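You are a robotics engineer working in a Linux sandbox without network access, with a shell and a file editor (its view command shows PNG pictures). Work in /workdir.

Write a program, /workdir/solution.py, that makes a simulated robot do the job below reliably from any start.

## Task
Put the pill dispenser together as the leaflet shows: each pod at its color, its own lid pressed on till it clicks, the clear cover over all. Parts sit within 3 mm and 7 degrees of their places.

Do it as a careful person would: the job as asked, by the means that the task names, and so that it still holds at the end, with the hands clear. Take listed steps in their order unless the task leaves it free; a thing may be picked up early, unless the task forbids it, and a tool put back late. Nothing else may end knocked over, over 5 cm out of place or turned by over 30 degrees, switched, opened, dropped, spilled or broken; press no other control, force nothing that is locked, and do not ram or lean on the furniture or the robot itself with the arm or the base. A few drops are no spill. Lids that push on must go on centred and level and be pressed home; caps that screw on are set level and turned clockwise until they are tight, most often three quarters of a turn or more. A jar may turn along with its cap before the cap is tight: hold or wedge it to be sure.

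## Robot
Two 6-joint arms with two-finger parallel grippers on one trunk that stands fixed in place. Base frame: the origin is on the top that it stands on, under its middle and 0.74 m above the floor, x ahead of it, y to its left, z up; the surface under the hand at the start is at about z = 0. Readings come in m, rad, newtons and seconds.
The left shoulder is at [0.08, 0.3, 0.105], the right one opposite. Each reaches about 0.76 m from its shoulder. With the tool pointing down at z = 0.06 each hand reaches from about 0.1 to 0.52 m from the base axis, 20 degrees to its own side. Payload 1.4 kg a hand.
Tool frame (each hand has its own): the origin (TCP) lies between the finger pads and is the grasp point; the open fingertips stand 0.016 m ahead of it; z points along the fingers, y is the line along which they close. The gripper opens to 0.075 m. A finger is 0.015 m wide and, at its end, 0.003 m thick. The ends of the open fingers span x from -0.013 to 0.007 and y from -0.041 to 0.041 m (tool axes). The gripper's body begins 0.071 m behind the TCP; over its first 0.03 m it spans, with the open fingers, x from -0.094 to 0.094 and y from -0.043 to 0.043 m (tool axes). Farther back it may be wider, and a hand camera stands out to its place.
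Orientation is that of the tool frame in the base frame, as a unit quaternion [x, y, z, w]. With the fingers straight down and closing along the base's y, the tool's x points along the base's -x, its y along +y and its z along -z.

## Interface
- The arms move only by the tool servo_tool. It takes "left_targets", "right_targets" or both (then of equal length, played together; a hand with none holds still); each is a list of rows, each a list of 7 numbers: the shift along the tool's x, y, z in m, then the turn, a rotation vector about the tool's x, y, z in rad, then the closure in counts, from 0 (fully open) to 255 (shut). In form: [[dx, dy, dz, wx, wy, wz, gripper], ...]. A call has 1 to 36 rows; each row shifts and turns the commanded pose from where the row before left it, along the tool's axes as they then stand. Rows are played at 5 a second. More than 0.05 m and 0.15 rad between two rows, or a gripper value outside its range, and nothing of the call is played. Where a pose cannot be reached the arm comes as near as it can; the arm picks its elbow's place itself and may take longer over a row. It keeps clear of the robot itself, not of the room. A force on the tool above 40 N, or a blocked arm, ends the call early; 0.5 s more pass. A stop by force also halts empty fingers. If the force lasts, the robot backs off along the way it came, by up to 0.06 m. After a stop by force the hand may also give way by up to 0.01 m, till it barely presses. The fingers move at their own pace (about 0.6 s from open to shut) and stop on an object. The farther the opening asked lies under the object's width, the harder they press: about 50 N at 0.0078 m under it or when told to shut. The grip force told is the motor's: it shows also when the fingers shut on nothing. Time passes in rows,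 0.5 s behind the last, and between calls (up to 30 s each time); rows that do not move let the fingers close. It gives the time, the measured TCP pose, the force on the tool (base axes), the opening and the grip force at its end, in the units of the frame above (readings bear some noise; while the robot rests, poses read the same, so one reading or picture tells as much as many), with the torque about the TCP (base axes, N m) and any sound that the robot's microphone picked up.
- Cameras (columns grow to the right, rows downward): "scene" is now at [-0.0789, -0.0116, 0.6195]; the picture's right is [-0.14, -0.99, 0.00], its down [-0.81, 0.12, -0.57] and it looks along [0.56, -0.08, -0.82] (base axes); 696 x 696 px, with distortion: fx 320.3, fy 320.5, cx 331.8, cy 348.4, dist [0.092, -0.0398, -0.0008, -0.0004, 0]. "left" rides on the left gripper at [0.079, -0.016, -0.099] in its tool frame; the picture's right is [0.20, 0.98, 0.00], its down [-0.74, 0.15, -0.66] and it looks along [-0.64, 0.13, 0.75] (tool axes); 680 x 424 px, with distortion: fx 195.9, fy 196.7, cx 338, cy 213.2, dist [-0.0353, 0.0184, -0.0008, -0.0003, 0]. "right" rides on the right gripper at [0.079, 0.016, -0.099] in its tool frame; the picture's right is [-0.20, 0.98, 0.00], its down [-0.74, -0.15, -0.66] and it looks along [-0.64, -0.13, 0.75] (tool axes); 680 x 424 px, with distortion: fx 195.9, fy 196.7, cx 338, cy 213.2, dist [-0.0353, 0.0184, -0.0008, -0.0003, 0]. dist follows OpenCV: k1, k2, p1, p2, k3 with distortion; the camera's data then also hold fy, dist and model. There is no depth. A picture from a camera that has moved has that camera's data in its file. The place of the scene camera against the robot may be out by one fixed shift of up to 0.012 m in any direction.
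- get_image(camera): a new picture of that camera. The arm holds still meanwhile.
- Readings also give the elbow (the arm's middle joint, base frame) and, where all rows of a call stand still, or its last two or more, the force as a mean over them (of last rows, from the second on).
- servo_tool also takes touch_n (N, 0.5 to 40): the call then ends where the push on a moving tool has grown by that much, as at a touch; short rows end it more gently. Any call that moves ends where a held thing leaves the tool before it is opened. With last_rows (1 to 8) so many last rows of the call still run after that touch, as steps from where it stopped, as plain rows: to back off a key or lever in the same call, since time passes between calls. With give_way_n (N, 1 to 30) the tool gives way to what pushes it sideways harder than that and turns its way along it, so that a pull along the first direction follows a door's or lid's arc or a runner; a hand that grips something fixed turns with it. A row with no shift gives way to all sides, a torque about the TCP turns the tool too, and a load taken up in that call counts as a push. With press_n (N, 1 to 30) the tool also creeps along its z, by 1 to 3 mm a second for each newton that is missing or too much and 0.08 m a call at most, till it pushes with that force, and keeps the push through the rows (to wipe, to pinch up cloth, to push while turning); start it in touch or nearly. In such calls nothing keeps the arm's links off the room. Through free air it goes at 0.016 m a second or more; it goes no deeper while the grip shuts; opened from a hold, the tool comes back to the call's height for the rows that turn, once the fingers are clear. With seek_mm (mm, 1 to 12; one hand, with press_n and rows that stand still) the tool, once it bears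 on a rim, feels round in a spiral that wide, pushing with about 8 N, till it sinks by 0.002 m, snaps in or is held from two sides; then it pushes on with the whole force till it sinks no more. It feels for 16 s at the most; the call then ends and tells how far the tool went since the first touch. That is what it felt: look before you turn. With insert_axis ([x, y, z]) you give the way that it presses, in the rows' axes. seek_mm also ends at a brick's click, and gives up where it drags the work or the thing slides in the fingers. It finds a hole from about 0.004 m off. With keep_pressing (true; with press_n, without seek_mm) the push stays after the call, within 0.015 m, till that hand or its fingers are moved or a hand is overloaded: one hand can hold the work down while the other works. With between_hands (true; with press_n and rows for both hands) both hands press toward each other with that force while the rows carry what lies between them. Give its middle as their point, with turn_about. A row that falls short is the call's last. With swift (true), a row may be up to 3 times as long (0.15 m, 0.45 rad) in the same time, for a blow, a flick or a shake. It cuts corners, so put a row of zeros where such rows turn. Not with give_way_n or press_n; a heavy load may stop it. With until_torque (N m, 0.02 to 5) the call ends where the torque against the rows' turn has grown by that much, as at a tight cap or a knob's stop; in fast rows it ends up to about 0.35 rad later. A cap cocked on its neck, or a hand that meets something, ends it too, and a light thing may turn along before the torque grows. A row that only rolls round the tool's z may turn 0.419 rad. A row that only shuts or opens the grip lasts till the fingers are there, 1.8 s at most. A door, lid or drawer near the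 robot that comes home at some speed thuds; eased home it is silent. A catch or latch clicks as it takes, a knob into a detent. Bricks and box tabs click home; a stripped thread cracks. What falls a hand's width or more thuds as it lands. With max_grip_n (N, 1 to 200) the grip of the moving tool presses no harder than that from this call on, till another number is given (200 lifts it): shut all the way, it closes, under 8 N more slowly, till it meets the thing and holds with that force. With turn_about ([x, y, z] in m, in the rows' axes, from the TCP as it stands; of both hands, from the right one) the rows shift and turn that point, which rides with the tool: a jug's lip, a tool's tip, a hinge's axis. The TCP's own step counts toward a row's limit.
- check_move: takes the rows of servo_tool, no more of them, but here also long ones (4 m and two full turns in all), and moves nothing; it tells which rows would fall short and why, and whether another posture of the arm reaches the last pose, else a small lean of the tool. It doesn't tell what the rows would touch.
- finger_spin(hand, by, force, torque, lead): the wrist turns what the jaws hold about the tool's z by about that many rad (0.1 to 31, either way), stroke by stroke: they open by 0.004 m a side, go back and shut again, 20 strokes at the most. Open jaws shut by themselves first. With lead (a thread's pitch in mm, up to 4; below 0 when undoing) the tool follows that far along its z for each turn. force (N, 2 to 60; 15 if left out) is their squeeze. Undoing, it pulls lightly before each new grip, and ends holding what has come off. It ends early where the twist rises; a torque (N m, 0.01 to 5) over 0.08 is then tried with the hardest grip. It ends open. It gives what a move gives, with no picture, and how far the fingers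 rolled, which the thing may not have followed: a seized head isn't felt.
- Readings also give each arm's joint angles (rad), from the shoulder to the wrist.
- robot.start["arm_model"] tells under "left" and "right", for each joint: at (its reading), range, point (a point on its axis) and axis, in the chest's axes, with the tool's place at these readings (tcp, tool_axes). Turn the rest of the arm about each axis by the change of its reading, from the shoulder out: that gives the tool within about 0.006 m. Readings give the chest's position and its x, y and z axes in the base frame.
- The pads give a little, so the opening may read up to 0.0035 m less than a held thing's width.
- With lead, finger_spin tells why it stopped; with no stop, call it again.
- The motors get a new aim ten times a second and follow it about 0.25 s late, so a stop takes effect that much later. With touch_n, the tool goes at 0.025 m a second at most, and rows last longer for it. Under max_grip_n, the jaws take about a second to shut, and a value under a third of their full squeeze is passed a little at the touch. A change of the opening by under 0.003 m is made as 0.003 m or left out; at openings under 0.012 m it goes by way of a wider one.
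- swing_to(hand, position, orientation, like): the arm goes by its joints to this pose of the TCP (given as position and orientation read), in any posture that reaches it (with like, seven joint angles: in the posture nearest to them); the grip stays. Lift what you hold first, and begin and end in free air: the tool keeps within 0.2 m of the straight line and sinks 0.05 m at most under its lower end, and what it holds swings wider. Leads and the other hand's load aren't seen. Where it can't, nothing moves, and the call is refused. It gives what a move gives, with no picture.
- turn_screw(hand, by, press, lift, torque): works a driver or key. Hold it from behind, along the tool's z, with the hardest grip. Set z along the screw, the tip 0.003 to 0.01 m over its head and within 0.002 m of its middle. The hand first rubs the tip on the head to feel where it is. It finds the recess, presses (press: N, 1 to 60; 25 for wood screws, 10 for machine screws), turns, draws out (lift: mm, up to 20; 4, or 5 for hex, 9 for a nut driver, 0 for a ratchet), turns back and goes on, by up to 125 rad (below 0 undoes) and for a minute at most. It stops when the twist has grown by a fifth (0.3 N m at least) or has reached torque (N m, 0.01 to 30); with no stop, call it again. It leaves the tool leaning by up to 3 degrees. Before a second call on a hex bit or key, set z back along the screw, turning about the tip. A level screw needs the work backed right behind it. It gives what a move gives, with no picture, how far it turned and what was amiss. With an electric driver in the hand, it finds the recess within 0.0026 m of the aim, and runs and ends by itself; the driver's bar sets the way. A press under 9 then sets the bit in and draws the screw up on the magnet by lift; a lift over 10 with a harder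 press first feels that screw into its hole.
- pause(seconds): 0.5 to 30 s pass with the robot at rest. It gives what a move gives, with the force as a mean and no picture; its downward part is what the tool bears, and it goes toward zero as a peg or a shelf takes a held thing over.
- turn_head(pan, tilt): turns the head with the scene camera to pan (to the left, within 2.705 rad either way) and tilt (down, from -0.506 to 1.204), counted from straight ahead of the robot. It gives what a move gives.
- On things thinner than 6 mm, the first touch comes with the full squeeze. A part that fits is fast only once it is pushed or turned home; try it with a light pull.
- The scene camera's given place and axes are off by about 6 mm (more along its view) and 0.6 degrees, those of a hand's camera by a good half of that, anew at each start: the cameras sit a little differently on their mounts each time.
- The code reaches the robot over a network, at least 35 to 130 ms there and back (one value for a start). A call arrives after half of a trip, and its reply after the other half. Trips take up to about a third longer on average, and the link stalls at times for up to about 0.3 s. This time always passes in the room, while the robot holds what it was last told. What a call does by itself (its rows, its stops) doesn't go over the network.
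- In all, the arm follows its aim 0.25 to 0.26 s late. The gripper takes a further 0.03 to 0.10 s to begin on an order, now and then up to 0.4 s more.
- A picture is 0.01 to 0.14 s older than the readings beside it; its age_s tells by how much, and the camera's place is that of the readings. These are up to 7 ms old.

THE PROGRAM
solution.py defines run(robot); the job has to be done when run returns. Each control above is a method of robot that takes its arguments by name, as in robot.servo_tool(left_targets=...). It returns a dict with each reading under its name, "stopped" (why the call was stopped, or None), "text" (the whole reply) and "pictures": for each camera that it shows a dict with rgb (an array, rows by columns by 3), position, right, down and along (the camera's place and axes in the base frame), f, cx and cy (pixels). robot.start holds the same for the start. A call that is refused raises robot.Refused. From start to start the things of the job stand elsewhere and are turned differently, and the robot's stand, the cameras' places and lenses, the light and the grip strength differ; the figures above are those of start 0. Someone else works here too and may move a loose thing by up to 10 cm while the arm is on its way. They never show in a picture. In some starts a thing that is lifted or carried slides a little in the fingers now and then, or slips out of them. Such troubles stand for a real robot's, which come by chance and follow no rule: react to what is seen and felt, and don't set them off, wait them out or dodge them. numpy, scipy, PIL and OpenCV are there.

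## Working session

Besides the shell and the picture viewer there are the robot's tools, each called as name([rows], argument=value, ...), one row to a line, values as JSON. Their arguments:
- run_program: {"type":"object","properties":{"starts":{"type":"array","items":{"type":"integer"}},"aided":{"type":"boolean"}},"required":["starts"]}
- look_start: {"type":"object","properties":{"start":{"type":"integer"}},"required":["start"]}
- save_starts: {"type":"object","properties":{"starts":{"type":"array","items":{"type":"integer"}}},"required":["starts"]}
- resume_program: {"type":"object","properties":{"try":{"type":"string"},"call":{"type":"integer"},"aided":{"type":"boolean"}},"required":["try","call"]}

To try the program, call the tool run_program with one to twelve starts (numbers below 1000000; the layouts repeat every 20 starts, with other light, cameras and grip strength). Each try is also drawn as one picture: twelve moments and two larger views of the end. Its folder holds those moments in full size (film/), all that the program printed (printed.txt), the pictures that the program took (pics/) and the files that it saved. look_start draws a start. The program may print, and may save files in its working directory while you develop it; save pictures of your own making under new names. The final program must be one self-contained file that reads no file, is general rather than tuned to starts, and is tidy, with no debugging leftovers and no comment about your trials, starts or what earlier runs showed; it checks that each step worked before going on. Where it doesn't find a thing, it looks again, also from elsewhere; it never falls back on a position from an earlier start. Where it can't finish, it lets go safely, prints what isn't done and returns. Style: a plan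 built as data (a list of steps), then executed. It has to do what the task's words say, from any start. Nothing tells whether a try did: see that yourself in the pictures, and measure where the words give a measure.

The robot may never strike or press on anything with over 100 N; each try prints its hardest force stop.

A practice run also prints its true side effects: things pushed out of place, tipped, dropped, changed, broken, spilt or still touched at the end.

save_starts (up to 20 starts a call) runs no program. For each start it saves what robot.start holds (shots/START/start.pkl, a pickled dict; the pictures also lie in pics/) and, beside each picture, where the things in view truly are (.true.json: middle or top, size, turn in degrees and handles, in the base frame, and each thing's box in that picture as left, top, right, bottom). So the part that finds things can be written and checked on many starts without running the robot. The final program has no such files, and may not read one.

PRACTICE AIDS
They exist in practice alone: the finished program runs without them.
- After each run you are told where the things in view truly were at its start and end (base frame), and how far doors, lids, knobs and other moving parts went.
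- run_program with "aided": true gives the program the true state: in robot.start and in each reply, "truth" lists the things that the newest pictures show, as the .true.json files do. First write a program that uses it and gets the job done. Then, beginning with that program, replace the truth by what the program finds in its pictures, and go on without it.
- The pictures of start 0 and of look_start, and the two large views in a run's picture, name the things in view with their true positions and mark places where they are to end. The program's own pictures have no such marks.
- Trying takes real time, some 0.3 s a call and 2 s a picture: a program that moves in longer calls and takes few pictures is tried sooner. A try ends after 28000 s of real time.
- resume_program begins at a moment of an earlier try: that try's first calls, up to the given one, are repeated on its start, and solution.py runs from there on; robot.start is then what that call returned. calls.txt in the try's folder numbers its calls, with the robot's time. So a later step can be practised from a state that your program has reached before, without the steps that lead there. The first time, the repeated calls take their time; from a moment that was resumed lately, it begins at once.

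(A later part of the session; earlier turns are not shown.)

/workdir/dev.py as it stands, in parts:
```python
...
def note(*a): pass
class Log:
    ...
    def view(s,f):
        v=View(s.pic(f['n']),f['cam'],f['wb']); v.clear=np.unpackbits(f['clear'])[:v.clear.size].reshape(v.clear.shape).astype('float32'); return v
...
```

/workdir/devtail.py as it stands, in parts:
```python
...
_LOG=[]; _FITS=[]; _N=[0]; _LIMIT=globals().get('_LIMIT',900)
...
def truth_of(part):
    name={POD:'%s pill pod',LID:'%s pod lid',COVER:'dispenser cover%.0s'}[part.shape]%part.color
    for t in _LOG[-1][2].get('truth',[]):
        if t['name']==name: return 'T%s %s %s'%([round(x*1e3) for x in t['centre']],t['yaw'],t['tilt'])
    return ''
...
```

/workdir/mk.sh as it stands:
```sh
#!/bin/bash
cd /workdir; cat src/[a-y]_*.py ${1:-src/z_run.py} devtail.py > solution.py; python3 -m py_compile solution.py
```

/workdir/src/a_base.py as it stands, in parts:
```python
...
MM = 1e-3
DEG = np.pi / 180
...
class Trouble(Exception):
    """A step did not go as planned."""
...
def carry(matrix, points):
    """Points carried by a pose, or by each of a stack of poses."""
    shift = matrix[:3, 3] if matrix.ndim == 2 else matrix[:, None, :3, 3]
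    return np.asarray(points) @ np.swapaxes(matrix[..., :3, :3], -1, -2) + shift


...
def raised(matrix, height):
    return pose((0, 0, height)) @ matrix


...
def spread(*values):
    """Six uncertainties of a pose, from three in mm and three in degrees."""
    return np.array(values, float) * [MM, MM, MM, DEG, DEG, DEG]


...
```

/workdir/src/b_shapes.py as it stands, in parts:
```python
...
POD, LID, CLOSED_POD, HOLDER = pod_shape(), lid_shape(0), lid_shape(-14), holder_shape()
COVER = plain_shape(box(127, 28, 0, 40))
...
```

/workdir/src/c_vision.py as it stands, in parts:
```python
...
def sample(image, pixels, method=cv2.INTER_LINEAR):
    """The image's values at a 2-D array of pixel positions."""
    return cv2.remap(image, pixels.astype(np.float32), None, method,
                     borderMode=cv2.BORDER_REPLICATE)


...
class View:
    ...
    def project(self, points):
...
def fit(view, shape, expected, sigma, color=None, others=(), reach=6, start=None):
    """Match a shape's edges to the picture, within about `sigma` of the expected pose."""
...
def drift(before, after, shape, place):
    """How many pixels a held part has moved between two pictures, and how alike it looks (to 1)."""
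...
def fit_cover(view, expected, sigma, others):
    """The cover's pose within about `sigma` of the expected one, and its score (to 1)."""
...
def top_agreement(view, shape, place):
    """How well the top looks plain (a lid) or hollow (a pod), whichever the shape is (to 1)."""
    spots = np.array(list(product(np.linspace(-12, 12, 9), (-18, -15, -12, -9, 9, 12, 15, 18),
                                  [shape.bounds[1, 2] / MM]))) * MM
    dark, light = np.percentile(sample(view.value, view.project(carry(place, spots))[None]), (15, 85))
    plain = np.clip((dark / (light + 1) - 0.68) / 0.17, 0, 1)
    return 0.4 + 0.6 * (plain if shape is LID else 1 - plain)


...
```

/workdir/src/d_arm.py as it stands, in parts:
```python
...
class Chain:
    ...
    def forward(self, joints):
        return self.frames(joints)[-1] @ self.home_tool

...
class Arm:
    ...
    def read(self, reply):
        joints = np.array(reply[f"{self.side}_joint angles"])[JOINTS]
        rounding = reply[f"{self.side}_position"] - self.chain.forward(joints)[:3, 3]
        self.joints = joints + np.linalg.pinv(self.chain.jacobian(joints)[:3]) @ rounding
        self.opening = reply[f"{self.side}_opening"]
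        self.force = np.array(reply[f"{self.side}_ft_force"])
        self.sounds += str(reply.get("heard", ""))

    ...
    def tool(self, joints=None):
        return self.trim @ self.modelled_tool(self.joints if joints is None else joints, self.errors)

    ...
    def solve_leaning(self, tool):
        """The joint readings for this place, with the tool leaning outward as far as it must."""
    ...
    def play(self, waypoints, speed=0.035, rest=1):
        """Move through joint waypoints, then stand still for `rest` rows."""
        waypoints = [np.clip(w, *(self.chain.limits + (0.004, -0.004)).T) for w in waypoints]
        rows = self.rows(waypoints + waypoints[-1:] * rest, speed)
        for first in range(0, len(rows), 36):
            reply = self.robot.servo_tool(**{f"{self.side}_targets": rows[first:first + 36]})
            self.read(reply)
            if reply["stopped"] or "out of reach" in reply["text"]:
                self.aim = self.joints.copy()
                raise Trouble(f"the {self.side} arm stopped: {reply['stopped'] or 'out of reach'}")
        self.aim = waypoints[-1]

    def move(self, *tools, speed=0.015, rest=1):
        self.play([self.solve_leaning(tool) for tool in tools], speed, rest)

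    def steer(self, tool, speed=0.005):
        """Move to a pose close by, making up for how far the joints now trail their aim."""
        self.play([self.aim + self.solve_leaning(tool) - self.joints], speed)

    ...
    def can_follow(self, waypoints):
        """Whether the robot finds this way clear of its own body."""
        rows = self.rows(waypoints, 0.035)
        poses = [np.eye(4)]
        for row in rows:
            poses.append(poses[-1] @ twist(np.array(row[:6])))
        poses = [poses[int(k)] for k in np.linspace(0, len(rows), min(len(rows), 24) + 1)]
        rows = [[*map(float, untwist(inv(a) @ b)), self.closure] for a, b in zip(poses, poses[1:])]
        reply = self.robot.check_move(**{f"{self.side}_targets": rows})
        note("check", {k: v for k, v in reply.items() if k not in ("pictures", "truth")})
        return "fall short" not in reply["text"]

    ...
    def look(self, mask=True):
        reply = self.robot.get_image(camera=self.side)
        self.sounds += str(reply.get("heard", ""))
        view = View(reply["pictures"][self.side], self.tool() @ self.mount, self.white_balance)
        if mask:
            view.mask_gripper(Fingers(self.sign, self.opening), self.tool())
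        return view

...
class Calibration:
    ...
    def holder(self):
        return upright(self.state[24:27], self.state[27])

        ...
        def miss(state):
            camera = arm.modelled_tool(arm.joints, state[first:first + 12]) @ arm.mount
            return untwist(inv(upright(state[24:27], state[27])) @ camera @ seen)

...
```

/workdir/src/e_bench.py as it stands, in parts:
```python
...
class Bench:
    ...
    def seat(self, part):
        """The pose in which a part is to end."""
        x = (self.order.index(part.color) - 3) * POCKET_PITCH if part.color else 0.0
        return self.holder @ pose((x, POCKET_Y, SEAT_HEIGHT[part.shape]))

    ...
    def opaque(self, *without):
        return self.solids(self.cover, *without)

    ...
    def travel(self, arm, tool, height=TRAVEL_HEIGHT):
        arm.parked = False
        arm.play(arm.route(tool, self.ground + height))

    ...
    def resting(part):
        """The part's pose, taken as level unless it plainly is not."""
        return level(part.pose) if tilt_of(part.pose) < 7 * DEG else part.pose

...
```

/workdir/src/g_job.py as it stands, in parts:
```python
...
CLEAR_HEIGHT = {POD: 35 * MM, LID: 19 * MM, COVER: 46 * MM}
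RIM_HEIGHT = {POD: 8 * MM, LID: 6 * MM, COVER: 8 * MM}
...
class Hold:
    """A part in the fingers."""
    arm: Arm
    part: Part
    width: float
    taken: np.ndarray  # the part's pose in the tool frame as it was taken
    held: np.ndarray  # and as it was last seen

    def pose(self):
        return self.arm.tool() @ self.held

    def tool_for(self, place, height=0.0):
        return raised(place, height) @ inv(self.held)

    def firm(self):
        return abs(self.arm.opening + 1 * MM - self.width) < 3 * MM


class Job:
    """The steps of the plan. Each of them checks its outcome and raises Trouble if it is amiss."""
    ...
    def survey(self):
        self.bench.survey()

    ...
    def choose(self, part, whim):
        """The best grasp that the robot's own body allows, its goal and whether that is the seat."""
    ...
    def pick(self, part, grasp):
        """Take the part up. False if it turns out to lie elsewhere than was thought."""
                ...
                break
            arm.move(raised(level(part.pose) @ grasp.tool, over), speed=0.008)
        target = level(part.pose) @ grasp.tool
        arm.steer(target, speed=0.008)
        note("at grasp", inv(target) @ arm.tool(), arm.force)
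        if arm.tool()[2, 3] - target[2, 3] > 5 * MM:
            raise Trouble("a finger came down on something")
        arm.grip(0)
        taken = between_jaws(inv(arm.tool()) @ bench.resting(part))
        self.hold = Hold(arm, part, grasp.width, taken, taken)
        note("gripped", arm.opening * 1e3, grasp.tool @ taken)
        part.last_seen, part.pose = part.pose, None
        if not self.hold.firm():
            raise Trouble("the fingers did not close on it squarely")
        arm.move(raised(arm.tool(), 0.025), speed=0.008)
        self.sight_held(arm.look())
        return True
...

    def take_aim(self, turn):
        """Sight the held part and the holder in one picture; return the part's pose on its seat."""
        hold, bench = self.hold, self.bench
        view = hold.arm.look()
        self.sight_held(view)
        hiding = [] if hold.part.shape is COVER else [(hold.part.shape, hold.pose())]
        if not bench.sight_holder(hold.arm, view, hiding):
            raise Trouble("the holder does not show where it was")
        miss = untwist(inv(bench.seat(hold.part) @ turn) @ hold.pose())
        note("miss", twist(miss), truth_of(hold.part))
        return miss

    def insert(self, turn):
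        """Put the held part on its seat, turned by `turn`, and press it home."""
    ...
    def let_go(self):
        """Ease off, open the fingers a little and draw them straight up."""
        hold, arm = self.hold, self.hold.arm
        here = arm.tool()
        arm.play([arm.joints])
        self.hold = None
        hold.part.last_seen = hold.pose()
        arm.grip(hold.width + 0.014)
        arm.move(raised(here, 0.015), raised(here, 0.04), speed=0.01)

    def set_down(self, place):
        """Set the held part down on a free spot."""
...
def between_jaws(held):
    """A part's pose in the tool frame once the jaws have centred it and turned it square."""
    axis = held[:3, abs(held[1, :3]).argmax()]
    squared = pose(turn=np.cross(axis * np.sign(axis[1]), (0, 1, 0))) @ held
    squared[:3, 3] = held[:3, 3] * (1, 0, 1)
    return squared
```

```bash
cd /workdir; python3 - <<'E'
import re
p='/workdir/src/g_job.py'; s=open(p).read()
a=s.index("        taken = between_jaws("); b=s.index("    def take_aim(")
s=s[:a]+'''        self.hold = hold = Hold(arm, part, grasp.width, between_jaws(inv(arm.tool()) @ bench.resting(part)))
        note("gripped", arm.opening * 1e3, grasp.tool @ hold.held)
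        part.last_seen, part.pose = part.pose, None
        if not hold.firm():
            raise Trouble("the fingers did not close on it squarely")
        hold.view = view = arm.look()
        if part.shape is COVER:
            place, value = fit_cover(view, hold.pose(), spread(2, 0.5, 0, 0, 0, 0.3), bench.opaque())
        else:
            match = fit(view, part.shape, hold.pose(), spread(2, 1, 0.3, 0.2, 0.3, 0.5), part.color)
            place, value = match.pose, match.share
        note("held", value, inv(hold.pose()) @ place, truth_of(part))
        if value < 0.35:
            raise Trouble("it does not show in the fingers as it should")
        hold.held = inv(arm.tool()) @ place
        arm.move(raised(arm.tool(), 0.02), speed=0.008, rest=0)
        return True

    def sight_held(self, view):
        """Check that the part still sits in the fingers as it was taken."""
        hold, part = self.hold, self.hold.part
        if not hold.firm():
            raise Trouble("it has slipped from the fingers")
        if part.shape is not COVER:
            taken = hold.view.camera @ inv(hold.arm.mount) @ hold.held
            shift, likeness = drift(hold.view, view, part.shape, taken)
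            if abs(shift[1]) > 0.7 or likeness < 0.6:
                note("DRIFT", shift, likeness)
            if abs(shift[1]) > 1.5 or likeness < 0.3:
                raise Trouble("it has shifted in the fingers")

'''+s[b:]
s=s.replace('''    taken: np.ndarray  # the part's pose in the tool frame as it was taken
    held: np.ndarray  # and as it was last seen
''','''    held: np.ndarray  # the part's pose in the tool frame
    view: View = None  # the hand camera's picture from just after the fingers closed
''')
open(p,'w').write(s)
p='/workdir/src/c_vision.py'; s=open(p).read()
a=s.index("    dark, light = np.percentile("); b=s.index("    return 0.4 + 0.6 * (plain")
s=s[:a]+'''    light = np.log(sample(view.value, view.project(carry(place, spots))[None])[0] + 1)
    shading = spots @ np.linalg.lstsq(spots, light, rcond=None)[0]
    plain = np.clip((0.33 - np.ptp(np.percentile(light - shading, (15, 85)))) / 0.18, 0, 1)
'''+s[b:]
open(p,'w').write(s)
p='/workdir/src/d_arm.py'; s=open(p).read()
s=s.replace('''        note("check", {k: v for k, v in reply.items() if k not in ("pictures", "truth")})
        return "fall short" not in reply["text"]''','''        if "every row is in reach" not in reply["text"]:
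            note("CHECK", reply["text"])
        return "every row is in reach" in reply["text"]''')
open(p,'w').write(s)
E
cat t1.py; python3 t1.py | tail -22
cat > exp3.py <<'E'
_LIMIT=400
def run(robot):
    job=Job(robot); job.survey(); b=job.bench
    rng=np.random.default_rng(int(abs(b.holder[1,3])*1e6))
    def trials(name,strats,n):
        part=next(p for p in b.parts if p.name==name)
        while True:
            g,goal,d=job.choose(part,0)
            if not job.pick(part,g): continue
            if d: break
            job.set_down(goal)
        turn=inv(b.seat(part))@goal; hold=job.hold; arm=hold.arm; rim=RIM_HEIGHT[part.shape]; low=-2*MM if part.shape is POD else 0.5*MM
        b.travel(arm,hold.tool_for(b.seat(part)@turn,CLEAR_HEIGHT[part.shape])); job.take_aim(turn)
        for i in range(n):
            st=strats[i%len(strats)]; a=rng.uniform(0,6.3); off=np.r_[np.cos(a),np.sin(a),0]*rng.uniform(.8,2.5)*MM
            S=b.seat(part)@turn@pose(off)
            arm.move(hold.tool_for(S,rim+14*MM),hold.tool_for(S,rim+8*MM),speed=0.005)
            arm.steer(hold.tool_for(S,rim+3*MM)); miss=job.take_aim(turn); S=b.seat(part)@turn@pose(off)
            lag=arm.aim-arm.joints; F0=arm.force.copy(); H0=b.holder
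            Q=lambda x,y,z,rx=0,ry=0: lag+arm.solve_leaning(S@pose((x*MM,y*MM,z),(rx*DEG,ry*DEG,0))@inv(hold.held))
            def rep(t): note('  ',t,inv(b.seat(part)@turn)@hold.pose(),arm.force-F0)
            txt=''
            if st=='straight': arm.play([Q(0,0,rim+2*MM),Q(0,0,low)],0.003)
            if st=='wiggle':
                arm.play([Q(0,0,rim+2*MM),Q(0,0,rim-4*MM)],0.003); rep('touch')
                arm.play([Q(r*np.cos(t),r*np.sin(t),rim-4*MM) for r,t in zip(np.linspace(1.5,5,24),np.arange(24)*.8)]+[Q(0,0,rim-4*MM),Q(0,0,low)],0.006)
            if st=='tilt':
                sx,sy=-1 if (inv(S)@arm.tool())[0,0]>0 else 1,rng.choice([-1,1]); k=1 if part.shape is POD else -1
                R=(-3*sy,4*sx)
                arm.play([Q(-3*sx*k,-3*sy*k,rim+4*MM,*R),Q(-3*sx*k,-3*sy*k,rim-3*MM,*R)],0.003); rep('touch')
                arm.play([Q(4*sx*k,4*sy*k,rim-4*MM,*R)],0.002); rep('slid')
                arm.play([Q(0,0,low)],0.003)
            if st=='seek':
                arm.play([Q(0,0,rim+2*MM),Q(0,0,rim)],0.003)
                o=robot.servo_tool(**{arm.side+'_targets':[[0,0,0,0,0,0,255]]*5},press_n=6,seek_mm=5,insert_axis=[float(x) for x in -hold.held[:3,2]]); arm.read(o); txt=[l for l in o['text'].split('\n') if not l.startswith(('left_','right_','chest','head'))]
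            e=inv(b.seat(part)@turn)@hold.pose()
            note('RESULT',name,st,'off',off*1e3,'miss',miss[:3]*1e3,'end',e,arm.force-F0,'OK' if e[2,3]<4*MM else 'FAIL',str(txt)[:400])
            if st=='seek': arm.aim=arm.joints.copy()
            if arm.sounds: job.let_go(); return
            arm.move(raised(arm.tool(),0.02),speed=0.005)
            if st=='seek':
                note('  after seek dq',(arm.joints-arm.aim)*1e3); T=arm.chain.forward(arm.aim)
                try:
                    o=robot.swing_to(hand=arm.side,position=[float(x) for x in T[:3,3]],orientation=[float(x) for x in Rotation.from_matrix(T[:3,:3]).as_quat()],like=[float(x) for x in np.insert(arm.aim,2,0)]); arm.read(o)
                    note('  after swing dq',(arm.joints-arm.aim)*1e3,o['t'],_LOG[-2][2]['t'])
                except robot.Refused as e: note('refused',e)
        job.insert(turn)
    trials('teal pod',['straight','wiggle','tilt','seek'],12)
    trials('teal lid',['straight','wiggle','tilt']*3+['seek'],10)
E
./mk.sh exp3.py
```

```text
from dev import *
for s in range(20):
    d=start(s); tr=truth(s); p=d['pictures']['scene']; v=View(p,camera_pose(p)); t0=time.time()
    g=np.array(list(product(np.arange(.12,.58,.015),np.arange(-.45,.46,.02),[0.],[0],[0],np.arange(-150,-29,8)*DEG)))
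    T,sc=search(holder_score(v),twist(g),spread(10,6,0,0,0,4)); m=fit(v,HOLDER,T,spread(8,8,8,.5,.5,3),reach=4)
    H=tpose(tr['pill pod holder']) if 'pill pod holder' in tr else tpose(tr['pill pod board'])@pose((0,-.04,.006)) if 'pill pod board' in tr else None
    print(s,'%.2f %.2f'%(sc,m.share),mmdeg(inv(H)@m.pose) if H is not None else '',label_order(v,m.pose)==COLORS,'%.1fs'%(time.time()-t0),end=' ')
    v=View(p,camera_pose(p),white_balance(v,m.pose)); z=m.pose[2,3]; out=[];lo=9;hi=0;E=[]
    for c in COLORS:
        for sh,nm in((POD,' pill pod'),(LID,' pod lid')):
            f=find_parts(v,sh,c,z,lambda g:-.1<g[0,3]<.65 and abs(g[1,3])<.75 and (inv(m.pose)@g)[1,3]<.23,spread(10,10,3,4,4,15)); t=tpose(tr[c+nm])
            ok=[x for x in f if apart(x[1].pose,t)<.035]; bad=[x for x in f if apart(x[1].pose,t)>=.035]
            a=ok[0][0] if ok else 0; b=bad[0][0] if bad else 0
            if ok: E.append(abs(wrap(yaw_of(ok[0][1].pose)-yaw_of(t),np.pi))/DEG)
            if a<b+.15 or a<.4: out.append('%s %.2f/%.2f'%(c+nm[-4:],a,b))
    print('yaw',np.sort(E)[-2:].round(),'%.1fs'%(time.time()-t0),out)
0 1.30 0.85 [-6.4 -3.6  2.3  0.7  0.2  0.4] True 0.4s yaw [1. 5.] 1.8s []
1 1.26 0.93 [-8.2  6.8 -2.4  0.5 -0.1 -0.8] True 0.4s yaw [2. 2.] 1.9s []
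2 1.04 0.95 [-14.1  -4.1  -3.4   0.5   0.3   1.1] True 0.4s yaw [2. 2.] 1.9s []
3 1.28 0.85 [-7.1 -3.9  2.2  0.6  0.5  0.1] True 0.4s yaw [3. 4.] 1.9s ['purple lid 0.00/0.30']
4 1.31 0.90 [ 9.1 10.6  2.9  0.7  0.1  0.5] True 0.4s yaw [3. 6.] 1.8s ['purple lid 0.00/0.32']
5 1.21 0.92  True 0.4s yaw [2. 2.] 1.9s []
6 1.27 0.83  True 0.4s yaw [2. 3.] 2.1s ['yellow pod 0.59/0.47']
7 1.33 0.76  True 0.4s yaw [2. 5.] 1.9s []
8 1.28 0.94  True 0.4s yaw [8. 9.] 1.7s ['red pod 0.00/0.28', 'orange pod 0.00/0.25', 'green pod 0.00/0.18']
9 1.31 0.81  True 0.4s yaw [1. 1.] 2.0s []
10 1.29 0.93  True 0.4s yaw [2. 2.] 1.9s ['blue pod 0.25/0.26']
11 1.20 0.79 [ 9.3 -3.8  5.1  0.7 -0.1  0.2] True 0.4s yaw [2. 3.] 1.9s []
12 1.06 0.92 [-5.9  6.7 -2.2  0.7  0.3  0.2] True 0.4s yaw [4. 6.] 1.8s []
13 1.19 0.91  True 0.4s yaw [2. 2.] 1.9s []
14 0.85 0.58  False 0.4s yaw [3. 5.] 1.8s ['purple lid 0.00/0.30']
15 1.22 0.94  True 0.4s yaw [1. 3.] 1.8s ['purple lid 0.00/0.31']
16 1.27 0.96 [-10.5  -3.3  -6.    0.6   0.4   0.2] True 0.4s yaw [2. 2.] 1.9s []
17 1.24 0.93  True 0.4s yaw [2. 2.] 1.9s []
18 1.18 0.93 [-9.  -5.2 -4.   0.6  0.4  0.9] True 0.4s yaw [2. 3.] 1.8s []
19 1.18 0.80  True 0.4s yaw [2. 3.] 1.9s []
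```

run_program(starts=[1,2,5,6,7,9,12,19], aided=true)

```text
start 1: the program ran to its end; ended at 413 s after 273 calls; force stops 1, the hardest at 46 N; side effects: pod fri is still touched; pod fri lid is still touched; picture: runs/008_start1/film.png
truly, at the start (base frame, m): red pill pod middle [0.412, 0.186, 0.014], turned -98.0 degrees; orange pill pod middle [0.229, 0.126, 0.011], turned -133.0 degrees; yellow pill pod middle [0.5, 0.167, 0.014], turned -99.0 degrees; green pill pod middle [0.378, 0.304, 0.012], turned -56.0 degrees; teal pill pod middle [0.468, 0.114, 0.014], turned 27.0 degrees; blue pill pod middle [0.273, 0.191, 0.014], turned 70.0 degrees; purple pill pod middle [0.398, 0.122, 0.014], turned -100.0 degrees; dispenser cover middle [0.443, -0.076, 0.02], turned -102.0 degrees; red pod lid middle [0.22, -0.285, 0.005], turned -105.0 degrees; orange pod lid middle [0.4, -0.273, 0.005], turned -83.0 degrees; yellow pod lid middle [0.341, -0.233, 0.005], turned 97.0 degrees; green pod lid middle [0.407, -0.373, 0.005], turned 49.0 degrees; teal pod lid middle [0.128, -0.165, -0.001], turned -93.0 degrees; blue pod lid middle [0.308, -0.303, 0.005], turned -99.0 degrees; purple pod lid middle [0.273, -0.367, 0.005], turned 152.0 degrees; pill pod board middle [0.36, -0.059, -0.003], turned -102.0 degrees
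truly, at the end (base frame, m): red pill pod middle [0.411, 0.185, 0.014], turned -98.0 degrees; orange pill pod middle [0.229, 0.126, 0.011], turned -134.0 degrees; yellow pill pod middle [0.5, 0.166, 0.014], turned -99.0 degrees; green pill pod middle [0.378, 0.304, 0.012], turned -56.0 degrees; teal pill pod middle [0.32, -0.098, 0.026], turned -101.0 degrees; blue pill pod middle [0.272, 0.19, 0.014], turned 70.0 degrees; purple pill pod middle [0.398, 0.121, 0.014], turned -100.0 degrees; dispenser cover middle [0.443, -0.077, 0.02], turned -102.0 degrees; red pod lid middle [0.22, -0.286, 0.005], turned -105.0 degrees; orange pod lid middle [0.4, -0.274, 0.005], turned -83.0 degrees; yellow pod lid middle [0.341, -0.234, 0.005], turned 97.0 degrees; green pod lid middle [0.407, -0.374, 0.005], turned 49.0 degrees; teal pod lid middle [0.323, -0.095, 0.05], turned -103.0 degrees; blue pod lid middle [0.308, -0.304, 0.005], turned -99.0 degrees; purple pod lid middle [0.273, -0.368, 0.005], turned 152.0 degrees; pill pod holder middle [0.322, -0.062, 0.01], turned -101.0 degrees
File "solution.py", line 1386, in insert
    if self.press(bench.seat(part) @ aside):
       ~~~~~~~~~~^^^^^^^^^^^^^^^^^^^^^^^^^^
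  File "solution.py", line 1402, in press
    arm.play([lag + arm.solve_leaning(hold.tool_for(seat, h)) for h in heights + [depth]], 0.003)
    ~~~~~~~~^^^^^^^^^^^^^^^^^^^^^^^^^^^^^^^^^^^^^^^^^^^^^^^^^^^^^^^^^^^^^^^^^^^^^^^^^^^^^^^^^^^^^
  File "solution.py", line 781, in play
    raise Trouble(f"the {self.side} arm stopped: {reply['stopped'] or 'out of reach'}")
<run_path>.Trouble: the right arm stopped: stopped in row 3 (right hand): the force on the tool passed its limit at 46 N (the readings are from after the stop); the commanded pose is now the measured one

start 2: the program ran to its end; ended at 365 s after 207 calls; force stops 0; side effects: none; picture: runs/008_start2/film.png
truly, at the start (base frame, m): red pill pod middle [0.32, 0.212, 0.013], turned 50.0 degrees; orange pill pod middle [0.189, 0.034, 0.013], turned 35.0 degrees; yellow pill pod middle [0.392, 0.203, 0.013], turned -75.0 degrees; green pill pod middle [0.246, 0.237, 0.013], turned -80.0 degrees; teal pill pod middle [0.422, 0.136, 0.013], turned -139.0 degrees; blue pill pod middle [0.194, 0.161, 0.013], turned -161.0 degrees; purple pill pod middle [0.318, 0.12, 0.013], turned -76.0 degrees; dispenser cover middle [0.441, -0.042, 0.019], turned -78.0 degrees; red pod lid middle [0.324, -0.324, 0.004], turned -81.0 degrees; orange pod lid middle [0.486, -0.222, 0.004], turned -73.0 degrees; yellow pod lid middle [0.398, -0.241, 0.004], turned -84.0 degrees; green pod lid middle [0.525, -0.284, 0.004], turned -12.0 degrees; teal pod lid middle [0.26, -0.285, 0.004], turned 132.0 degrees; blue pod lid middle [0.404, -0.323, 0.004], turned -148.0 degrees; purple pod lid middle [0.367, -0.414, 0.004], turned 126.0 degrees; pill pod holder middle [0.318, -0.069, 0.009], turned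 -78.0 degrees
truly, at the end (base frame, m): red pill pod middle [0.32, 0.212, 0.013], turned 50.0 degrees; orange pill pod middle [0.189, 0.034, 0.013], turned 35.0 degrees; yellow pill pod middle [0.392, 0.203, 0.013], turned -75.0 degrees; green pill pod middle [0.246, 0.237, 0.013], turned -80.0 degrees; teal pill pod middle [0.332, -0.101, 0.025], turned 104.0 degrees; blue pill pod middle [0.194, 0.161, 0.013], turned -161.0 degrees; purple pill pod middle [0.318, 0.12, 0.013], turned -76.0 degrees; dispenser cover middle [0.441, -0.042, 0.019], turned -78.0 degrees; red pod lid middle [0.324, -0.324, 0.004], turned -81.0 degrees; orange pod lid middle [0.486, -0.222, 0.004], turned -73.0 degrees; yellow pod lid middle [0.398, -0.241, 0.004], turned -84.0 degrees; green pod lid middle [0.525, -0.284, 0.004], turned -12.0 degrees; teal pod lid middle [0.332, -0.101, 0.038], turned -76.0 degrees; blue pod lid middle [0.404, -0.323, 0.004], turned -148.0 degrees; purple pod lid middle [0.367, -0.414, 0.004], turned 126.0 degrees; pill pod holder middle [0.319, -0.068, 0.009], turned -77.0 degrees

start 5: the program ran to its end; ended at 336 s after 196 calls; force stops 0; side effects: none; picture: runs/008_start5/film.png
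truly, at the start (base frame, m): red pill pod middle [0.33, 0.261, 0.011], turned 96.0 degrees; orange pill pod middle [0.097, 0.073, 0.005], turned 11.0 degrees; yellow pill pod middle [0.383, 0.311, 0.011], turned 130.0 degrees; green pill pod middle [0.272, 0.34, 0.011], turned -109.0 degrees; teal pill pod middle [0.418, 0.213, 0.011], turned -71.0 degrees; blue pill pod middle [0.196, 0.215, 0.011], turned -174.0 degrees; purple pill pod middle [0.33, 0.192, 0.011], turned -75.0 degrees; dispenser cover middle [0.455, 0.032, 0.017], turned -77.0 degrees; red pod lid middle [0.342, -0.252, 0.003], turned -80.0 degrees; orange pod lid middle [0.511, -0.172, 0.003], turned 85.0 degrees; yellow pod lid middle [0.428, -0.167, 0.003], turned -29.0 degrees; green pod lid middle [0.522, -0.234, 0.003], turned -164.0 degrees; teal pod lid middle [0.238, -0.206, -0.003], turned 8.0 degrees; blue pod lid middle [0.43, -0.231, 0.003], turned -74.0 degrees; purple pod lid middle [0.401, -0.305, 0.003], turned -82.0 degrees; coral towel middle [0.454, -0.518, 0.013], its own corners [[0.389, -0.417, -0.003], [0.376, -0.531, -0.003], [0.383, -0.652, -0.002], [0.424, -0.429, 0.034]], 29% lying open
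truly, at the end (base frame, m): red pill pod middle [0.33, 0.261, 0.011], turned 96.0 degrees; orange pill pod middle [0.097, 0.073, 0.005], turned 11.0 degrees; yellow pill pod middle [0.383, 0.31, 0.011], turned 130.0 degrees; green pill pod middle [0.272, 0.34, 0.011], turned -109.0 degrees; teal pill pod middle [0.348, -0.036, 0.023], turned -76.0 degrees; blue pill pod middle [0.197, 0.215, 0.011], turned -174.0 degrees; purple pill pod middle [0.33, 0.192, 0.011], turned -75.0 degrees; dispenser cover middle [0.456, 0.032, 0.017], turned -77.0 degrees; red pod lid middle [0.342, -0.252, 0.003], turned -80.0 degrees; orange pod lid middle [0.512, -0.172, 0.003], turned 85.0 degrees; yellow pod lid middle [0.428, -0.167, 0.003], turned -29.0 degrees; green pod lid middle [0.522, -0.234, 0.003], turned -164.0 degrees; teal pod lid middle [0.348, -0.036, 0.037], turned 103.0 degrees; blue pod lid middle [0.43, -0.231, 0.003], turned -74.0 degrees; purple pod lid middle [0.401, -0.305, 0.003], turned -82.0 degrees; pill pod holder middle [0.334, -0.003, 0.007], turned -77.0 degrees

start 6: the program ran to its end; ended at 370 s after 223 calls; force stops 0; side effects: none; picture: runs/008_start6/film.png
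truly, at the start (base frame, m): red pill pod middle [0.283, 0.227, 0.016], turned -80.0 degrees; orange pill pod middle [0.207, 0.159, 0.016], turned -140.0 degrees; yellow pill pod middle [0.366, 0.298, 0.016], turned 166.0 degrees; green pill pod middle [0.251, 0.308, 0.016], turned -83.0 degrees; teal pill pod middle [0.406, 0.201, 0.016], turned -75.0 degrees; blue pill pod middle [0.108, 0.17, 0.01], turned 127.0 degrees; purple pill pod middle [0.317, 0.187, 0.016], turned -79.0 degrees; dispenser cover middle [0.431, 0.018, 0.022], turned -81.0 degrees; red pod lid middle [0.299, -0.257, 0.007], turned -84.0 degrees; orange pod lid middle [0.466, -0.164, 0.007], turned -76.0 degrees; yellow pod lid middle [0.377, -0.178, 0.007], turned -87.0 degrees; green pod lid middle [0.454, -0.235, 0.007], turned -177.0 degrees; teal pod lid middle [0.204, -0.169, 0.005], turned -119.0 degrees; blue pod lid middle [0.388, -0.242, 0.007], turned -78.0 degrees; purple pod lid middle [0.346, -0.349, 0.007], turned -156.0 degrees; coral towel middle [0.392, -0.531, 0.018], its own corners [[0.334, -0.426, 0.002], [0.313, -0.538, 0.002], [0.313, -0.659, 0.003], [0.368, -0.439, 0.038]], 29% lying open
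truly, at the end (base frame, m): red pill pod middle [0.283, 0.227, 0.016], turned -80.0 degrees; orange pill pod middle [0.207, 0.158, 0.016], turned -140.0 degrees; yellow pill pod middle [0.366, 0.298, 0.016], turned 166.0 degrees; green pill pod middle [0.251, 0.308, 0.016], turned -83.0 degrees; teal pill pod middle [0.323, -0.046, 0.028], turned -81.0 degrees; blue pill pod middle [0.108, 0.17, 0.01], turned 127.0 degrees; purple pill pod middle [0.317, 0.187, 0.016], turned -79.0 degrees; dispenser cover middle [0.431, 0.018, 0.022], turned -81.0 degrees; red pod lid middle [0.299, -0.257, 0.007], turned -84.0 degrees; orange pod lid middle [0.466, -0.164, 0.007], turned -76.0 degrees; yellow pod lid middle [0.377, -0.178, 0.007], turned -87.0 degrees; green pod lid middle [0.454, -0.236, 0.007], turned -177.0 degrees; teal pod lid middle [0.323, -0.046, 0.042], turned -81.0 degrees; blue pod lid middle [0.388, -0.243, 0.007], turned -78.0 degrees; purple pod lid middle [0.346, -0.349, 0.007], turned -156.0 degrees; pill pod holder middle [0.312, -0.012, 0.012], turned -80.0 degrees

start 7: the program ran to its end; ended at 339 s after 205 calls; force stops 0; side effects: none; picture: runs/008_start7/film.png
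truly, at the start (base frame, m): red pill pod middle [0.3, 0.299, 0.013], turned 94.0 degrees; orange pill pod middle [0.119, 0.185, 0.007], turned -14.0 degrees; yellow pill pod middle [0.385, 0.318, 0.013], turned -144.0 degrees; green pill pod middle [0.229, 0.324, 0.013], turned -59.0 degrees; teal pill pod middle [0.39, 0.233, 0.013], turned -77.0 degrees; blue pill pod middle [0.17, 0.282, 0.013], turned 3.0 degrees; purple pill pod middle [0.301, 0.222, 0.013], turned -81.0 degrees; dispenser cover middle [0.387, 0.063, 0.019], turned 96.0 degrees; red pod lid middle [0.245, -0.227, 0.005], turned -146.0 degrees; orange pod lid middle [0.411, -0.144, 0.005], turned -109.0 degrees; yellow pod lid middle [0.328, -0.155, 0.005], turned 176.0 degrees; green pod lid middle [0.452, -0.239, 0.005], turned 80.0 degrees; teal pod lid middle [0.098, -0.153, -0.001], turned 179.0 degrees; blue pod lid middle [0.387, -0.223, 0.005], turned -163.0 degrees; purple pod lid middle [0.315, -0.279, 0.005], turned -88.0 degrees; coral towel middle [0.344, -0.498, 0.015], its own corners [[0.29, -0.39, -0.001], [0.265, -0.502, 0.0], [0.259, -0.622, 0.001], [0.324, -0.405, 0.036]], 29% lying open
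truly, at the end (base frame, m): red pill pod middle [0.3, 0.299, 0.013], turned 94.0 degrees; orange pill pod middle [0.119, 0.185, 0.007], turned -14.0 degrees; yellow pill pod middle [0.385, 0.318, 0.013], turned -144.0 degrees; green pill pod middle [0.229, 0.324, 0.013], turned -59.0 degrees; teal pill pod middle [0.298, -0.007, 0.025], turned -83.0 degrees; blue pill pod middle [0.17, 0.282, 0.013], turned 3.0 degrees; purple pill pod middle [0.301, 0.222, 0.013], turned -81.0 degrees; dispenser cover middle [0.387, 0.062, 0.019], turned 96.0 degrees; red pod lid middle [0.246, -0.227, 0.005], turned -146.0 degrees; orange pod lid middle [0.411, -0.144, 0.005], turned -109.0 degrees; yellow pod lid middle [0.329, -0.155, 0.005], turned 176.0 degrees; teal pod lid middle [0.298, -0.007, 0.039], turned -83.0 degrees; blue pod lid middle [0.387, -0.223, 0.005], turned -163.0 degrees; purple pod lid middle [0.315, -0.279, 0.005], turned -88.0 degrees; pill pod holder middle [0.288, 0.027, 0.009], turned -83.0 degrees; pill pod board middle [0.323, 0.039, -0.004], turned -83.0 degrees

start 9: the program ran to its end; ended at 335 s after 196 calls; force stops 0; side effects: none; picture: runs/008_start9/film.png
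truly, at the start (base frame, m): red pill pod middle [0.348, 0.327, 0.01], turned 120.0 degrees; orange pill pod middle [0.23, 0.191, 0.01], turned -90.0 degrees; yellow pill pod middle [0.404, 0.27, 0.01], turned -82.0 degrees; green pill pod middle [0.253, 0.34, 0.01], turned 162.0 degrees; teal pill pod middle [0.41, 0.205, 0.01], turned -79.0 degrees; blue pill pod middle [0.158, 0.287, 0.01], turned 153.0 degrees; purple pill pod middle [0.351, 0.221, 0.01], turned -88.0 degrees; dispenser cover middle [0.419, 0.021, 0.016], turned -85.0 degrees; red pod lid middle [0.25, -0.244, 0.002], turned -148.0 degrees; orange pod lid middle [0.417, -0.146, 0.002], turned -130.0 degrees; yellow pod lid middle [0.349, -0.171, 0.002], turned -91.0 degrees; green pod lid middle [0.414, -0.23, 0.002], turned 159.0 degrees; teal pod lid middle [0.068, -0.097, -0.004], turned 82.0 degrees; blue pod lid middle [0.355, -0.235, 0.002], turned -82.0 degrees; purple pod lid middle [0.299, -0.326, 0.002], turned 105.0 degrees; coral towel middle [0.335, -0.523, 0.012], its own corners [[0.286, -0.413, -0.004], [0.256, -0.524, -0.003], [0.246, -0.644, -0.002], [0.319, -0.43, 0.033]], 29% lying open
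truly, at the end (base frame, m): red pill pod middle [0.348, 0.327, 0.01], turned 120.0 degrees; orange pill pod middle [0.23, 0.191, 0.01], turned -90.0 degrees; green pill pod middle [0.253, 0.341, 0.01], turned 162.0 degrees; teal pill pod middle [0.308, -0.033, 0.022], turned -85.0 degrees; dispenser cover middle [0.419, 0.021, 0.016], turned -85.0 degrees; red pod lid middle [0.25, -0.243, 0.002], turned -148.0 degrees; orange pod lid middle [0.417, -0.146, 0.002], turned -130.0 degrees; yellow pod lid middle [0.349, -0.17, 0.002], turned -91.0 degrees; green pod lid middle [0.414, -0.229, 0.002], turned 159.0 degrees; teal pod lid middle [0.308, -0.033, 0.036], turned 95.0 degrees; blue pod lid middle [0.355, -0.235, 0.002], turned -82.0 degrees; purple pod lid middle [0.299, -0.326, 0.002], turned 105.0 degrees; pill pod holder middle [0.299, 0.001, 0.006], turned -85.0 degrees; pill pod board middle [0.335, 0.014, -0.007], turned -85.0 degrees; coral towel middle [0.335, -0.523, 0.012], its own corners [[0.286, -0.413, -0.004], [0.256, -0.524, -0.003], [0.246, -0.644, -0.002], [0.319, -0.43, 0.033]], 29% lying open; pill dispenser leaflet middle [0.607, 0.015, 0.123], turned -85.0 degrees

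start 12: the program ran to its end; ended at 358 s after 213 calls; force stops 0; side effects: none; picture: runs/008_start12/film.png
truly, at the start (base frame, m): red pill pod middle [0.317, 0.242, 0.014], turned 177.0 degrees; orange pill pod middle [0.176, 0.076, 0.014], turned 165.0 degrees; yellow pill pod middle [0.407, 0.282, 0.014], turned -11.0 degrees; green pill pod middle [0.26, 0.288, 0.013], turned -4.0 degrees; teal pill pod middle [0.423, 0.132, 0.014], turned -108.0 degrees; blue pill pod middle [0.218, 0.176, 0.014], turned -86.0 degrees; purple pill pod middle [0.346, 0.11, 0.014], turned -176.0 degrees; dispenser cover middle [0.426, -0.048, 0.02], turned -82.0 degrees; red pod lid middle [0.275, -0.354, 0.005], turned 161.0 degrees; orange pod lid middle [0.455, -0.23, 0.005], turned -77.0 degrees; yellow pod lid middle [0.366, -0.243, 0.005], turned -88.0 degrees; green pod lid middle [0.476, -0.315, 0.005], turned 4.0 degrees; teal pod lid middle [0.286, -0.283, 0.005], turned 75.0 degrees; blue pod lid middle [0.402, -0.309, 0.005], turned 119.0 degrees; purple pod lid middle [0.339, -0.377, 0.005], turned -87.0 degrees; pill pod board middle [0.341, -0.059, -0.003], turned -82.0 degrees
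truly, at the end (base frame, m): red pill pod middle [0.317, 0.242, 0.014], turned 177.0 degrees; orange pill pod middle [0.176, 0.075, 0.014], turned 165.0 degrees; yellow pill pod middle [0.407, 0.281, 0.014], turned -11.0 degrees; green pill pod middle [0.26, 0.288, 0.013], turned -3.0 degrees; teal pill pod middle [0.313, -0.106, 0.026], turned -82.0 degrees; blue pill pod middle [0.219, 0.176, 0.014], turned -86.0 degrees; purple pill pod middle [0.347, 0.11, 0.014], turned -176.0 degrees; dispenser cover middle [0.426, -0.048, 0.02], turned -82.0 degrees; red pod lid middle [0.275, -0.354, 0.005], turned 161.0 degrees; orange pod lid middle [0.456, -0.231, 0.005], turned -77.0 degrees; yellow pod lid middle [0.367, -0.243, 0.005], turned -88.0 degrees; green pod lid middle [0.476, -0.316, 0.005], turned 4.0 degrees; teal pod lid middle [0.313, -0.106, 0.039], turned 98.0 degrees; blue pod lid middle [0.402, -0.31, 0.005], turned 119.0 degrees; purple pod lid middle [0.34, -0.378, 0.005], turned -87.0 degrees; pill pod holder middle [0.303, -0.072, 0.01], turned -83.0 degrees

start 19: the program ran to its end; ended at 361 s after 197 calls; force stops 0; side effects: none; picture: runs/008_start19/film.png
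truly, at the start (base frame, m): red pill pod middle [0.283, 0.252, 0.013], turned -78.0 degrees; orange pill pod middle [0.168, 0.104, 0.013], turned 32.0 degrees; yellow pill pod middle [0.375, 0.254, 0.013], turned 20.0 degrees; green pill pod middle [0.23, 0.31, 0.013], turned -84.0 degrees; teal pill pod middle [0.382, 0.201, 0.013], turned -76.0 degrees; blue pill pod middle [0.167, 0.266, 0.013], turned 156.0 degrees; purple pill pod middle [0.311, 0.174, 0.013], turned 59.0 degrees; dispenser cover middle [0.403, 0.017, 0.019], turned -82.0 degrees; red pod lid middle [0.263, -0.289, 0.005], turned 3.0 degrees; orange pod lid middle [0.434, -0.166, 0.005], turned -77.0 degrees; yellow pod lid middle [0.324, -0.172, 0.005], turned -17.0 degrees; green pod lid middle [0.452, -0.278, 0.005], turned -166.0 degrees; teal pod lid middle [0.178, -0.192, 0.002], turned -150.0 degrees; blue pod lid middle [0.381, -0.24, 0.005], turned 136.0 degrees; purple pod lid middle [0.319, -0.314, 0.005], turned -87.0 degrees; pill dispenser leaflet middle [0.574, 0.121, 0.126], turned -80.0 degrees
truly, at the end (base frame, m): red pill pod middle [0.284, 0.252, 0.013], turned -78.0 degrees; orange pill pod middle [0.168, 0.104, 0.013], turned 32.0 degrees; yellow pill pod middle [0.375, 0.254, 0.013], turned 20.0 degrees; green pill pod middle [0.23, 0.31, 0.013], turned -84.0 degrees; teal pill pod middle [0.293, -0.052, 0.025], turned -82.0 degrees; blue pill pod middle [0.167, 0.266, 0.013], turned 156.0 degrees; purple pill pod middle [0.311, 0.174, 0.013], turned 59.0 degrees; dispenser cover middle [0.403, 0.017, 0.019], turned -82.0 degrees; red pod lid middle [0.263, -0.289, 0.005], turned 3.0 degrees; orange pod lid middle [0.434, -0.166, 0.005], turned -77.0 degrees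; yellow pod lid middle [0.324, -0.173, 0.005], turned -17.0 degrees; green pod lid middle [0.452, -0.278, 0.005], turned -166.0 degrees; teal pod lid middle [0.293, -0.052, 0.039], turned -82.0 degrees; blue pod lid middle [0.381, -0.24, 0.005], turned 136.0 degrees; purple pod lid middle [0.319, -0.314, 0.005], turned -87.0 degrees; pill pod holder middle [0.282, -0.018, 0.009], turned -82.0 degrees
```

```bash
cd /workdir; for d in runs/008*; do echo $d $(tail -1 $d/notes.txt); done; cat runs/008*/notes.txt | grep RESULT | awk '{k=$4" "$5; n[k]++; if ($0 ~ / OK/) o[k]++} END {for (k in n) print k, o[k], n[k]}' | sort
```

```text
runs/008_start1 #273 real 770 cpu 9.98 pics 73
runs/008_start12 #213 real 704 cpu 8.35 pics 50
runs/008_start19 #197 real 780 cpu 7.62 pics 45
runs/008_start2 #207 real 712 cpu 7.45 pics 48
runs/008_start5 #196 real 663 cpu 7.19 pics 45
runs/008_start6 #223 real 773 cpu 8.09 pics 54
runs/008_start7 #205 real 652 cpu 7.61 pics 45
runs/008_start9 #196 real 680 cpu 7.77 pics 45
lid seek 7 8
lid straight 10 24
lid tilt 7 24
lid wiggle 16 24
pod seek 22 24
pod straight 14 24
pod tilt 7 24
pod wiggle 15 24
```

```bash
cd /workdir; grep -h -A2 "RESULT.* seek" runs/008_start{1,2,6,19}/notes.txt | cut -c1-420 | grep -v "^--" | head -40; grep -h "RESULT.* seek.*FAIL" runs/008*/notes.txt | cut -c1-450
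```

```text
#58 RESULT teal pod seek off [0.8 1.4 0.0] miss [-0.0 4.1 12.4] end <0.7 0.0 -0.7 -0.8 1.3 0.4> [-4.7 9.2 6.1] OK ['t: 118.1', "left joints allow a turn about the tool's z of: [1.222, -2.967]", 'the left tool went since the first touch: [0.0006, -0.0007, 0.0004]']
#59   after seek dq [0.3 3.9 16.3 -58.6 -6.4 -0.2]
#60   after swing dq [-1.1 2.2 -2.3 -10.5 -5.6 0.0] 121 120
#83 RESULT teal pod seek off [0.0 1.7 0.0] miss [0.4 1.6 11.0] end <-0.1 0.1 0.3 -0.1 -0.5 -0.2> [-2.9 4.9 -1.5] OK ['t: 155.8', "left joints allow a turn about the tool's z of: [1.222, -2.967]", 'the left tool went since the first touch: [-0.0001, 0.0001, -0.006]', 'stopped in row 5 (left hand): it sank and bears again, or is held from two sides; the commanded pose is now the measured one']
#84   after seek dq [0.3 2.5 -5.0 -3.6 -2.1 0.1]
#85   after swing dq [-0.4 2.5 -8.3 1.1 -1.8 -0.0] 158 158
#108 RESULT teal pod seek off [0.1 1.9 0.0] miss [1.4 1.1 12.1] end <3.3 -2.1 0.3 -0.1 1.8 -0.4> [5.7 -3.4 7.3] OK ['t: 209.2', "left joints allow a turn about the tool's z of: [1.222, -2.967]", 'the left tool went since the first touch: [-0.0003, -0.0016, 0.0003]']
#109   after seek dq [1.3 -2.2 9.9 -45.6 -19.1 3.1]
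#110   after swing dq [-0.4 -3.6 5.7 -14.2 -11.8 2.0] 212 211
#196 RESULT teal lid seek off [-2.1 -0.8 0.0] miss [2.5 -4.1 8.5] end <2.9 -5.6 5.0 -7.5 -10.1 -1.4> [6.1 8.2 4.6] FAIL ['t: 347.6', "right joints allow a turn about the tool's z of: [0.0, -1.571]", 'the right tool went since the first touch: [0.0027, 0.0011, -0.001]', 'stopped in row 5 (right hand): it sank and bears again, or is held from two sides; the commanded pose is now the measured one']
#197   after seek dq [0.3 8.0 4.3 -1.6 -10.1 -3.5]
#198   after swing dq [-1.1 1.9 7.4 -6.6 -10.1 -3.5] 350 349
#58 RESULT teal pod seek off [-0.6 -1.3 0.0] miss [-2.4 1.3 9.8] end <-3.1 0.9 -0.1 2.1 -3.5 0.5> [-1.9 0.7 4.8] OK ['t: 117.8', "left joints allow a turn about the tool's z of: [1.745, -2.443]", 'the left tool went since the first touch: [-0.001, 0.0012, 0.0013]']
#59   after seek dq [-2.5 3.2 4.9 38.1 -6.5 -1.2]
#60   after swing dq [0.8 4.6 -5.0 17.0 -2.6 -0.2] 120 120
#83 RESULT teal pod seek off [0.8 0.0 0.0] miss [0.5 1.5 13.8] end <-1.5 2.6 -1.3 -1.4 -1.7 0.7> [-8.6 7.0 5.7] OK ['t: 172.4', "left joints allow a turn about the tool's z of: [1.571, -2.443]", 'the left tool went since the first touch: [0.0008, 0.0007, 0.0009]']
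#84   after seek dq [-3.8 13.8 -3.0 -11.4 18.9 -7.0]
#85   after swing dq [0.1 12.3 -23.3 6.2 10.0 -6.0] 175 174
#108 RESULT teal pod seek off [-0.8 1.6 0.0] miss [-2.4 4.8 11.2] end <-0.6 0.5 -0.8 0.2 -0.5 0.0> [-2.1 1.9 3.9] OK ['t: 211.4', "left joints allow a turn about the tool's z of: [1.745, -2.443]", 'the left tool went since the first touch: [-0.0008, -0.0007, -0.0065]', 'stopped in row 5 (left hand): it sank and bears again, or is held from two sides; the commanded pose is now the measured one']
#109   after seek dq [0.5 -10.6 18.2 -15.9 -0.2 0.0]
#110   after swing dq [0.2 -7.8 9.3 -11.3 -0.1 -0.0] 214 213
#193 RESULT teal lid seek off [-1.0 1.0 0.0] miss [-0.1 1.9 8.6] end <-1.1 -2.0 3.3 1.0 -1.1 0.6> [-0.4 -0.2 2.6] OK ['t: 350.0', "right joints allow a turn about the tool's z of: [3.142, -1.047]", 'the right tool went since the first touch: [-0.0032, -0.0012, -0.0047]', 'stopped in row 5 (right hand): it sank and bears again, or is held from two sides; the commanded pose is now the measured one']
#194   after seek dq [0.7 7.1 2.7 -6.1 0.7 -1.9]
#195   after swing dq [-0.3 6.2 1.3 -3.8 1.3 -2.1] 353 352
#58 RESULT teal pod seek off [-0.7 1.0 0.0] miss [-1.2 3.1 11.7] end <-1.3 1.0 -0.3 0.2 -2.3 0.0> [-8.2 11.4 4.8] OK ['t: 117.3', "left joints allow a turn about the tool's z of: [1.571, -2.618]", 'the left tool went since the first touch: [0.0012, -0.0006, 0.0006]']
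#59   after seek dq [-1.7 6.5 4.6 -62.6 -3.3 -0.1]
#60   after swing dq [-1.3 5.3 -5.4 -10.2 -1.5 -0.1] 120 119
#83 RESULT teal pod seek off [2.1 0.5 0.0] miss [3.8 2.6 8.9] end <7.9 2.5 8.1 -0.5 1.2 0.1> [-9.0 10.6 -2.7] FAIL ['t: 170.3', "left joints allow a turn about the tool's z of: [1.571, -2.618]", 'the left tool went since the first touch: [-0.0011, 0.0041, 0.0002]']
#84   after seek dq [-1.9 3.1 4.2 0.7 -1.9 -3.7]
#85   after swing dq [-0.1 -1.6 11.4 -1.0 0.1 -1.8] 173 172
#108 RESULT teal pod seek off [1.2 1.4 0.0] miss [2.2 1.1 10.9] end <-0.1 0.1 0.7 0.3 0.4 -0.0> [-1.5 3.0 2.9] OK ['t: 210.5', "left joints allow a turn about the tool's z of: [1.571, -2.618]", 'the left tool went since the first touch: [0.0019, -0.0027, -0.0076]', 'stopped in row 5 (left hand): it sank and bears again, or is held from two sides; the commanded pose is now the measured one']
#109   after seek dq [-0.4 -2.6 8.0 -12.0 0.3 0.0]
#110   after swing dq [0.1 -1.6 -3.6 -3.3 0.1 0.0] 213 212
#207 RESULT teal lid seek off [1.2 0.5 0.0] miss [1.1 0.4 9.5] end <-2.5 -1.3 3.1 0.9 0.8 0.1> [-0.1 1.5 3.2] OK ['t: 352.1', "right joints allow a turn about the tool's z of: [3.142, -1.047]", 'the right tool went since the first touch: [0.0016, -0.0014, -0.0058]', 'stopped in row 5 (right hand): it sank and bears again, or is held from two sides; the commanded pose is now the measured one']
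#208   after seek dq [-0.1 6.7 0.8 -12.0 2.1 0.0]
#209   after swing dq [0.2 3.1 2.4 -10.0 2.1 0.0] 355 354
#58 RESULT teal pod seek off [-1.8 0.0 0.0] miss [-1.6 1.4 11.6] end <-1.9 1.9 -0.1 0.2 -3.4 -0.0> [-1.1 2.5 5.7] OK ['t: 114.8', "left joints allow a turn about the tool's z of: [1.571, -2.443]", 'the left tool went since the first touch: [0.0006, -0.0005, 0.0003]']
#59   after seek dq [-1.0 -0.2 14.5 -73.4 -18.3 -0.8]
#60   after swing dq [-1.6 0.0 3.3 -15.7 -12.1 -0.9] 117 116
#83 RESULT teal pod seek off [-2.2 0.9 0.0] miss [-0.6 0.3 8.2] end <-1.9 1.4 -0.6 -1.3 -2.7 0.5> [-1.3 7.4 7.1] OK ['t: 168.7', "left joints allow a turn about the tool's z of: [1.745, -2.443]", 'the left tool went since the first touch: [0.0004, -0.0006, 0.0008]']
#196 RESULT teal lid seek off [-2.1 -0.8 0.0] miss [2.5 -4.1 8.5] end <2.9 -5.6 5.0 -7.5 -10.1 -1.4> [6.1 8.2 4.6] FAIL ['t: 347.6', "right joints allow a turn about the tool's z of: [0.0, -1.571]", 'the right tool went since the first touch: [0.0027, 0.0011, -0.001]', 'stopped in row 5 (right hand): it sank and bears again, or is held from two sides; the commanded pose is now the measured one']
#83 RESULT teal pod seek off [2.1 0.3 0.0] miss [2.7 -0.8 14.0] end <10.8 1.1 7.9 -0.7 0.6 0.8> [-3.1 0.9 9.5] FAIL ['t: 150.7', "left joints allow a turn about the tool's z of: [1.571, -2.618]", 'the left tool went since the first touch: [-0.0039, 0.0052, 0.0004]']
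#83 RESULT teal pod seek off [2.1 0.5 0.0] miss [3.8 2.6 8.9] end <7.9 2.5 8.1 -0.5 1.2 0.1> [-9.0 10.6 -2.7] FAIL ['t: 170.3', "left joints allow a turn about the tool's z of: [1.571, -2.618]", 'the left tool went since the first touch: [-0.0011, 0.0041, 0.0002]']
```

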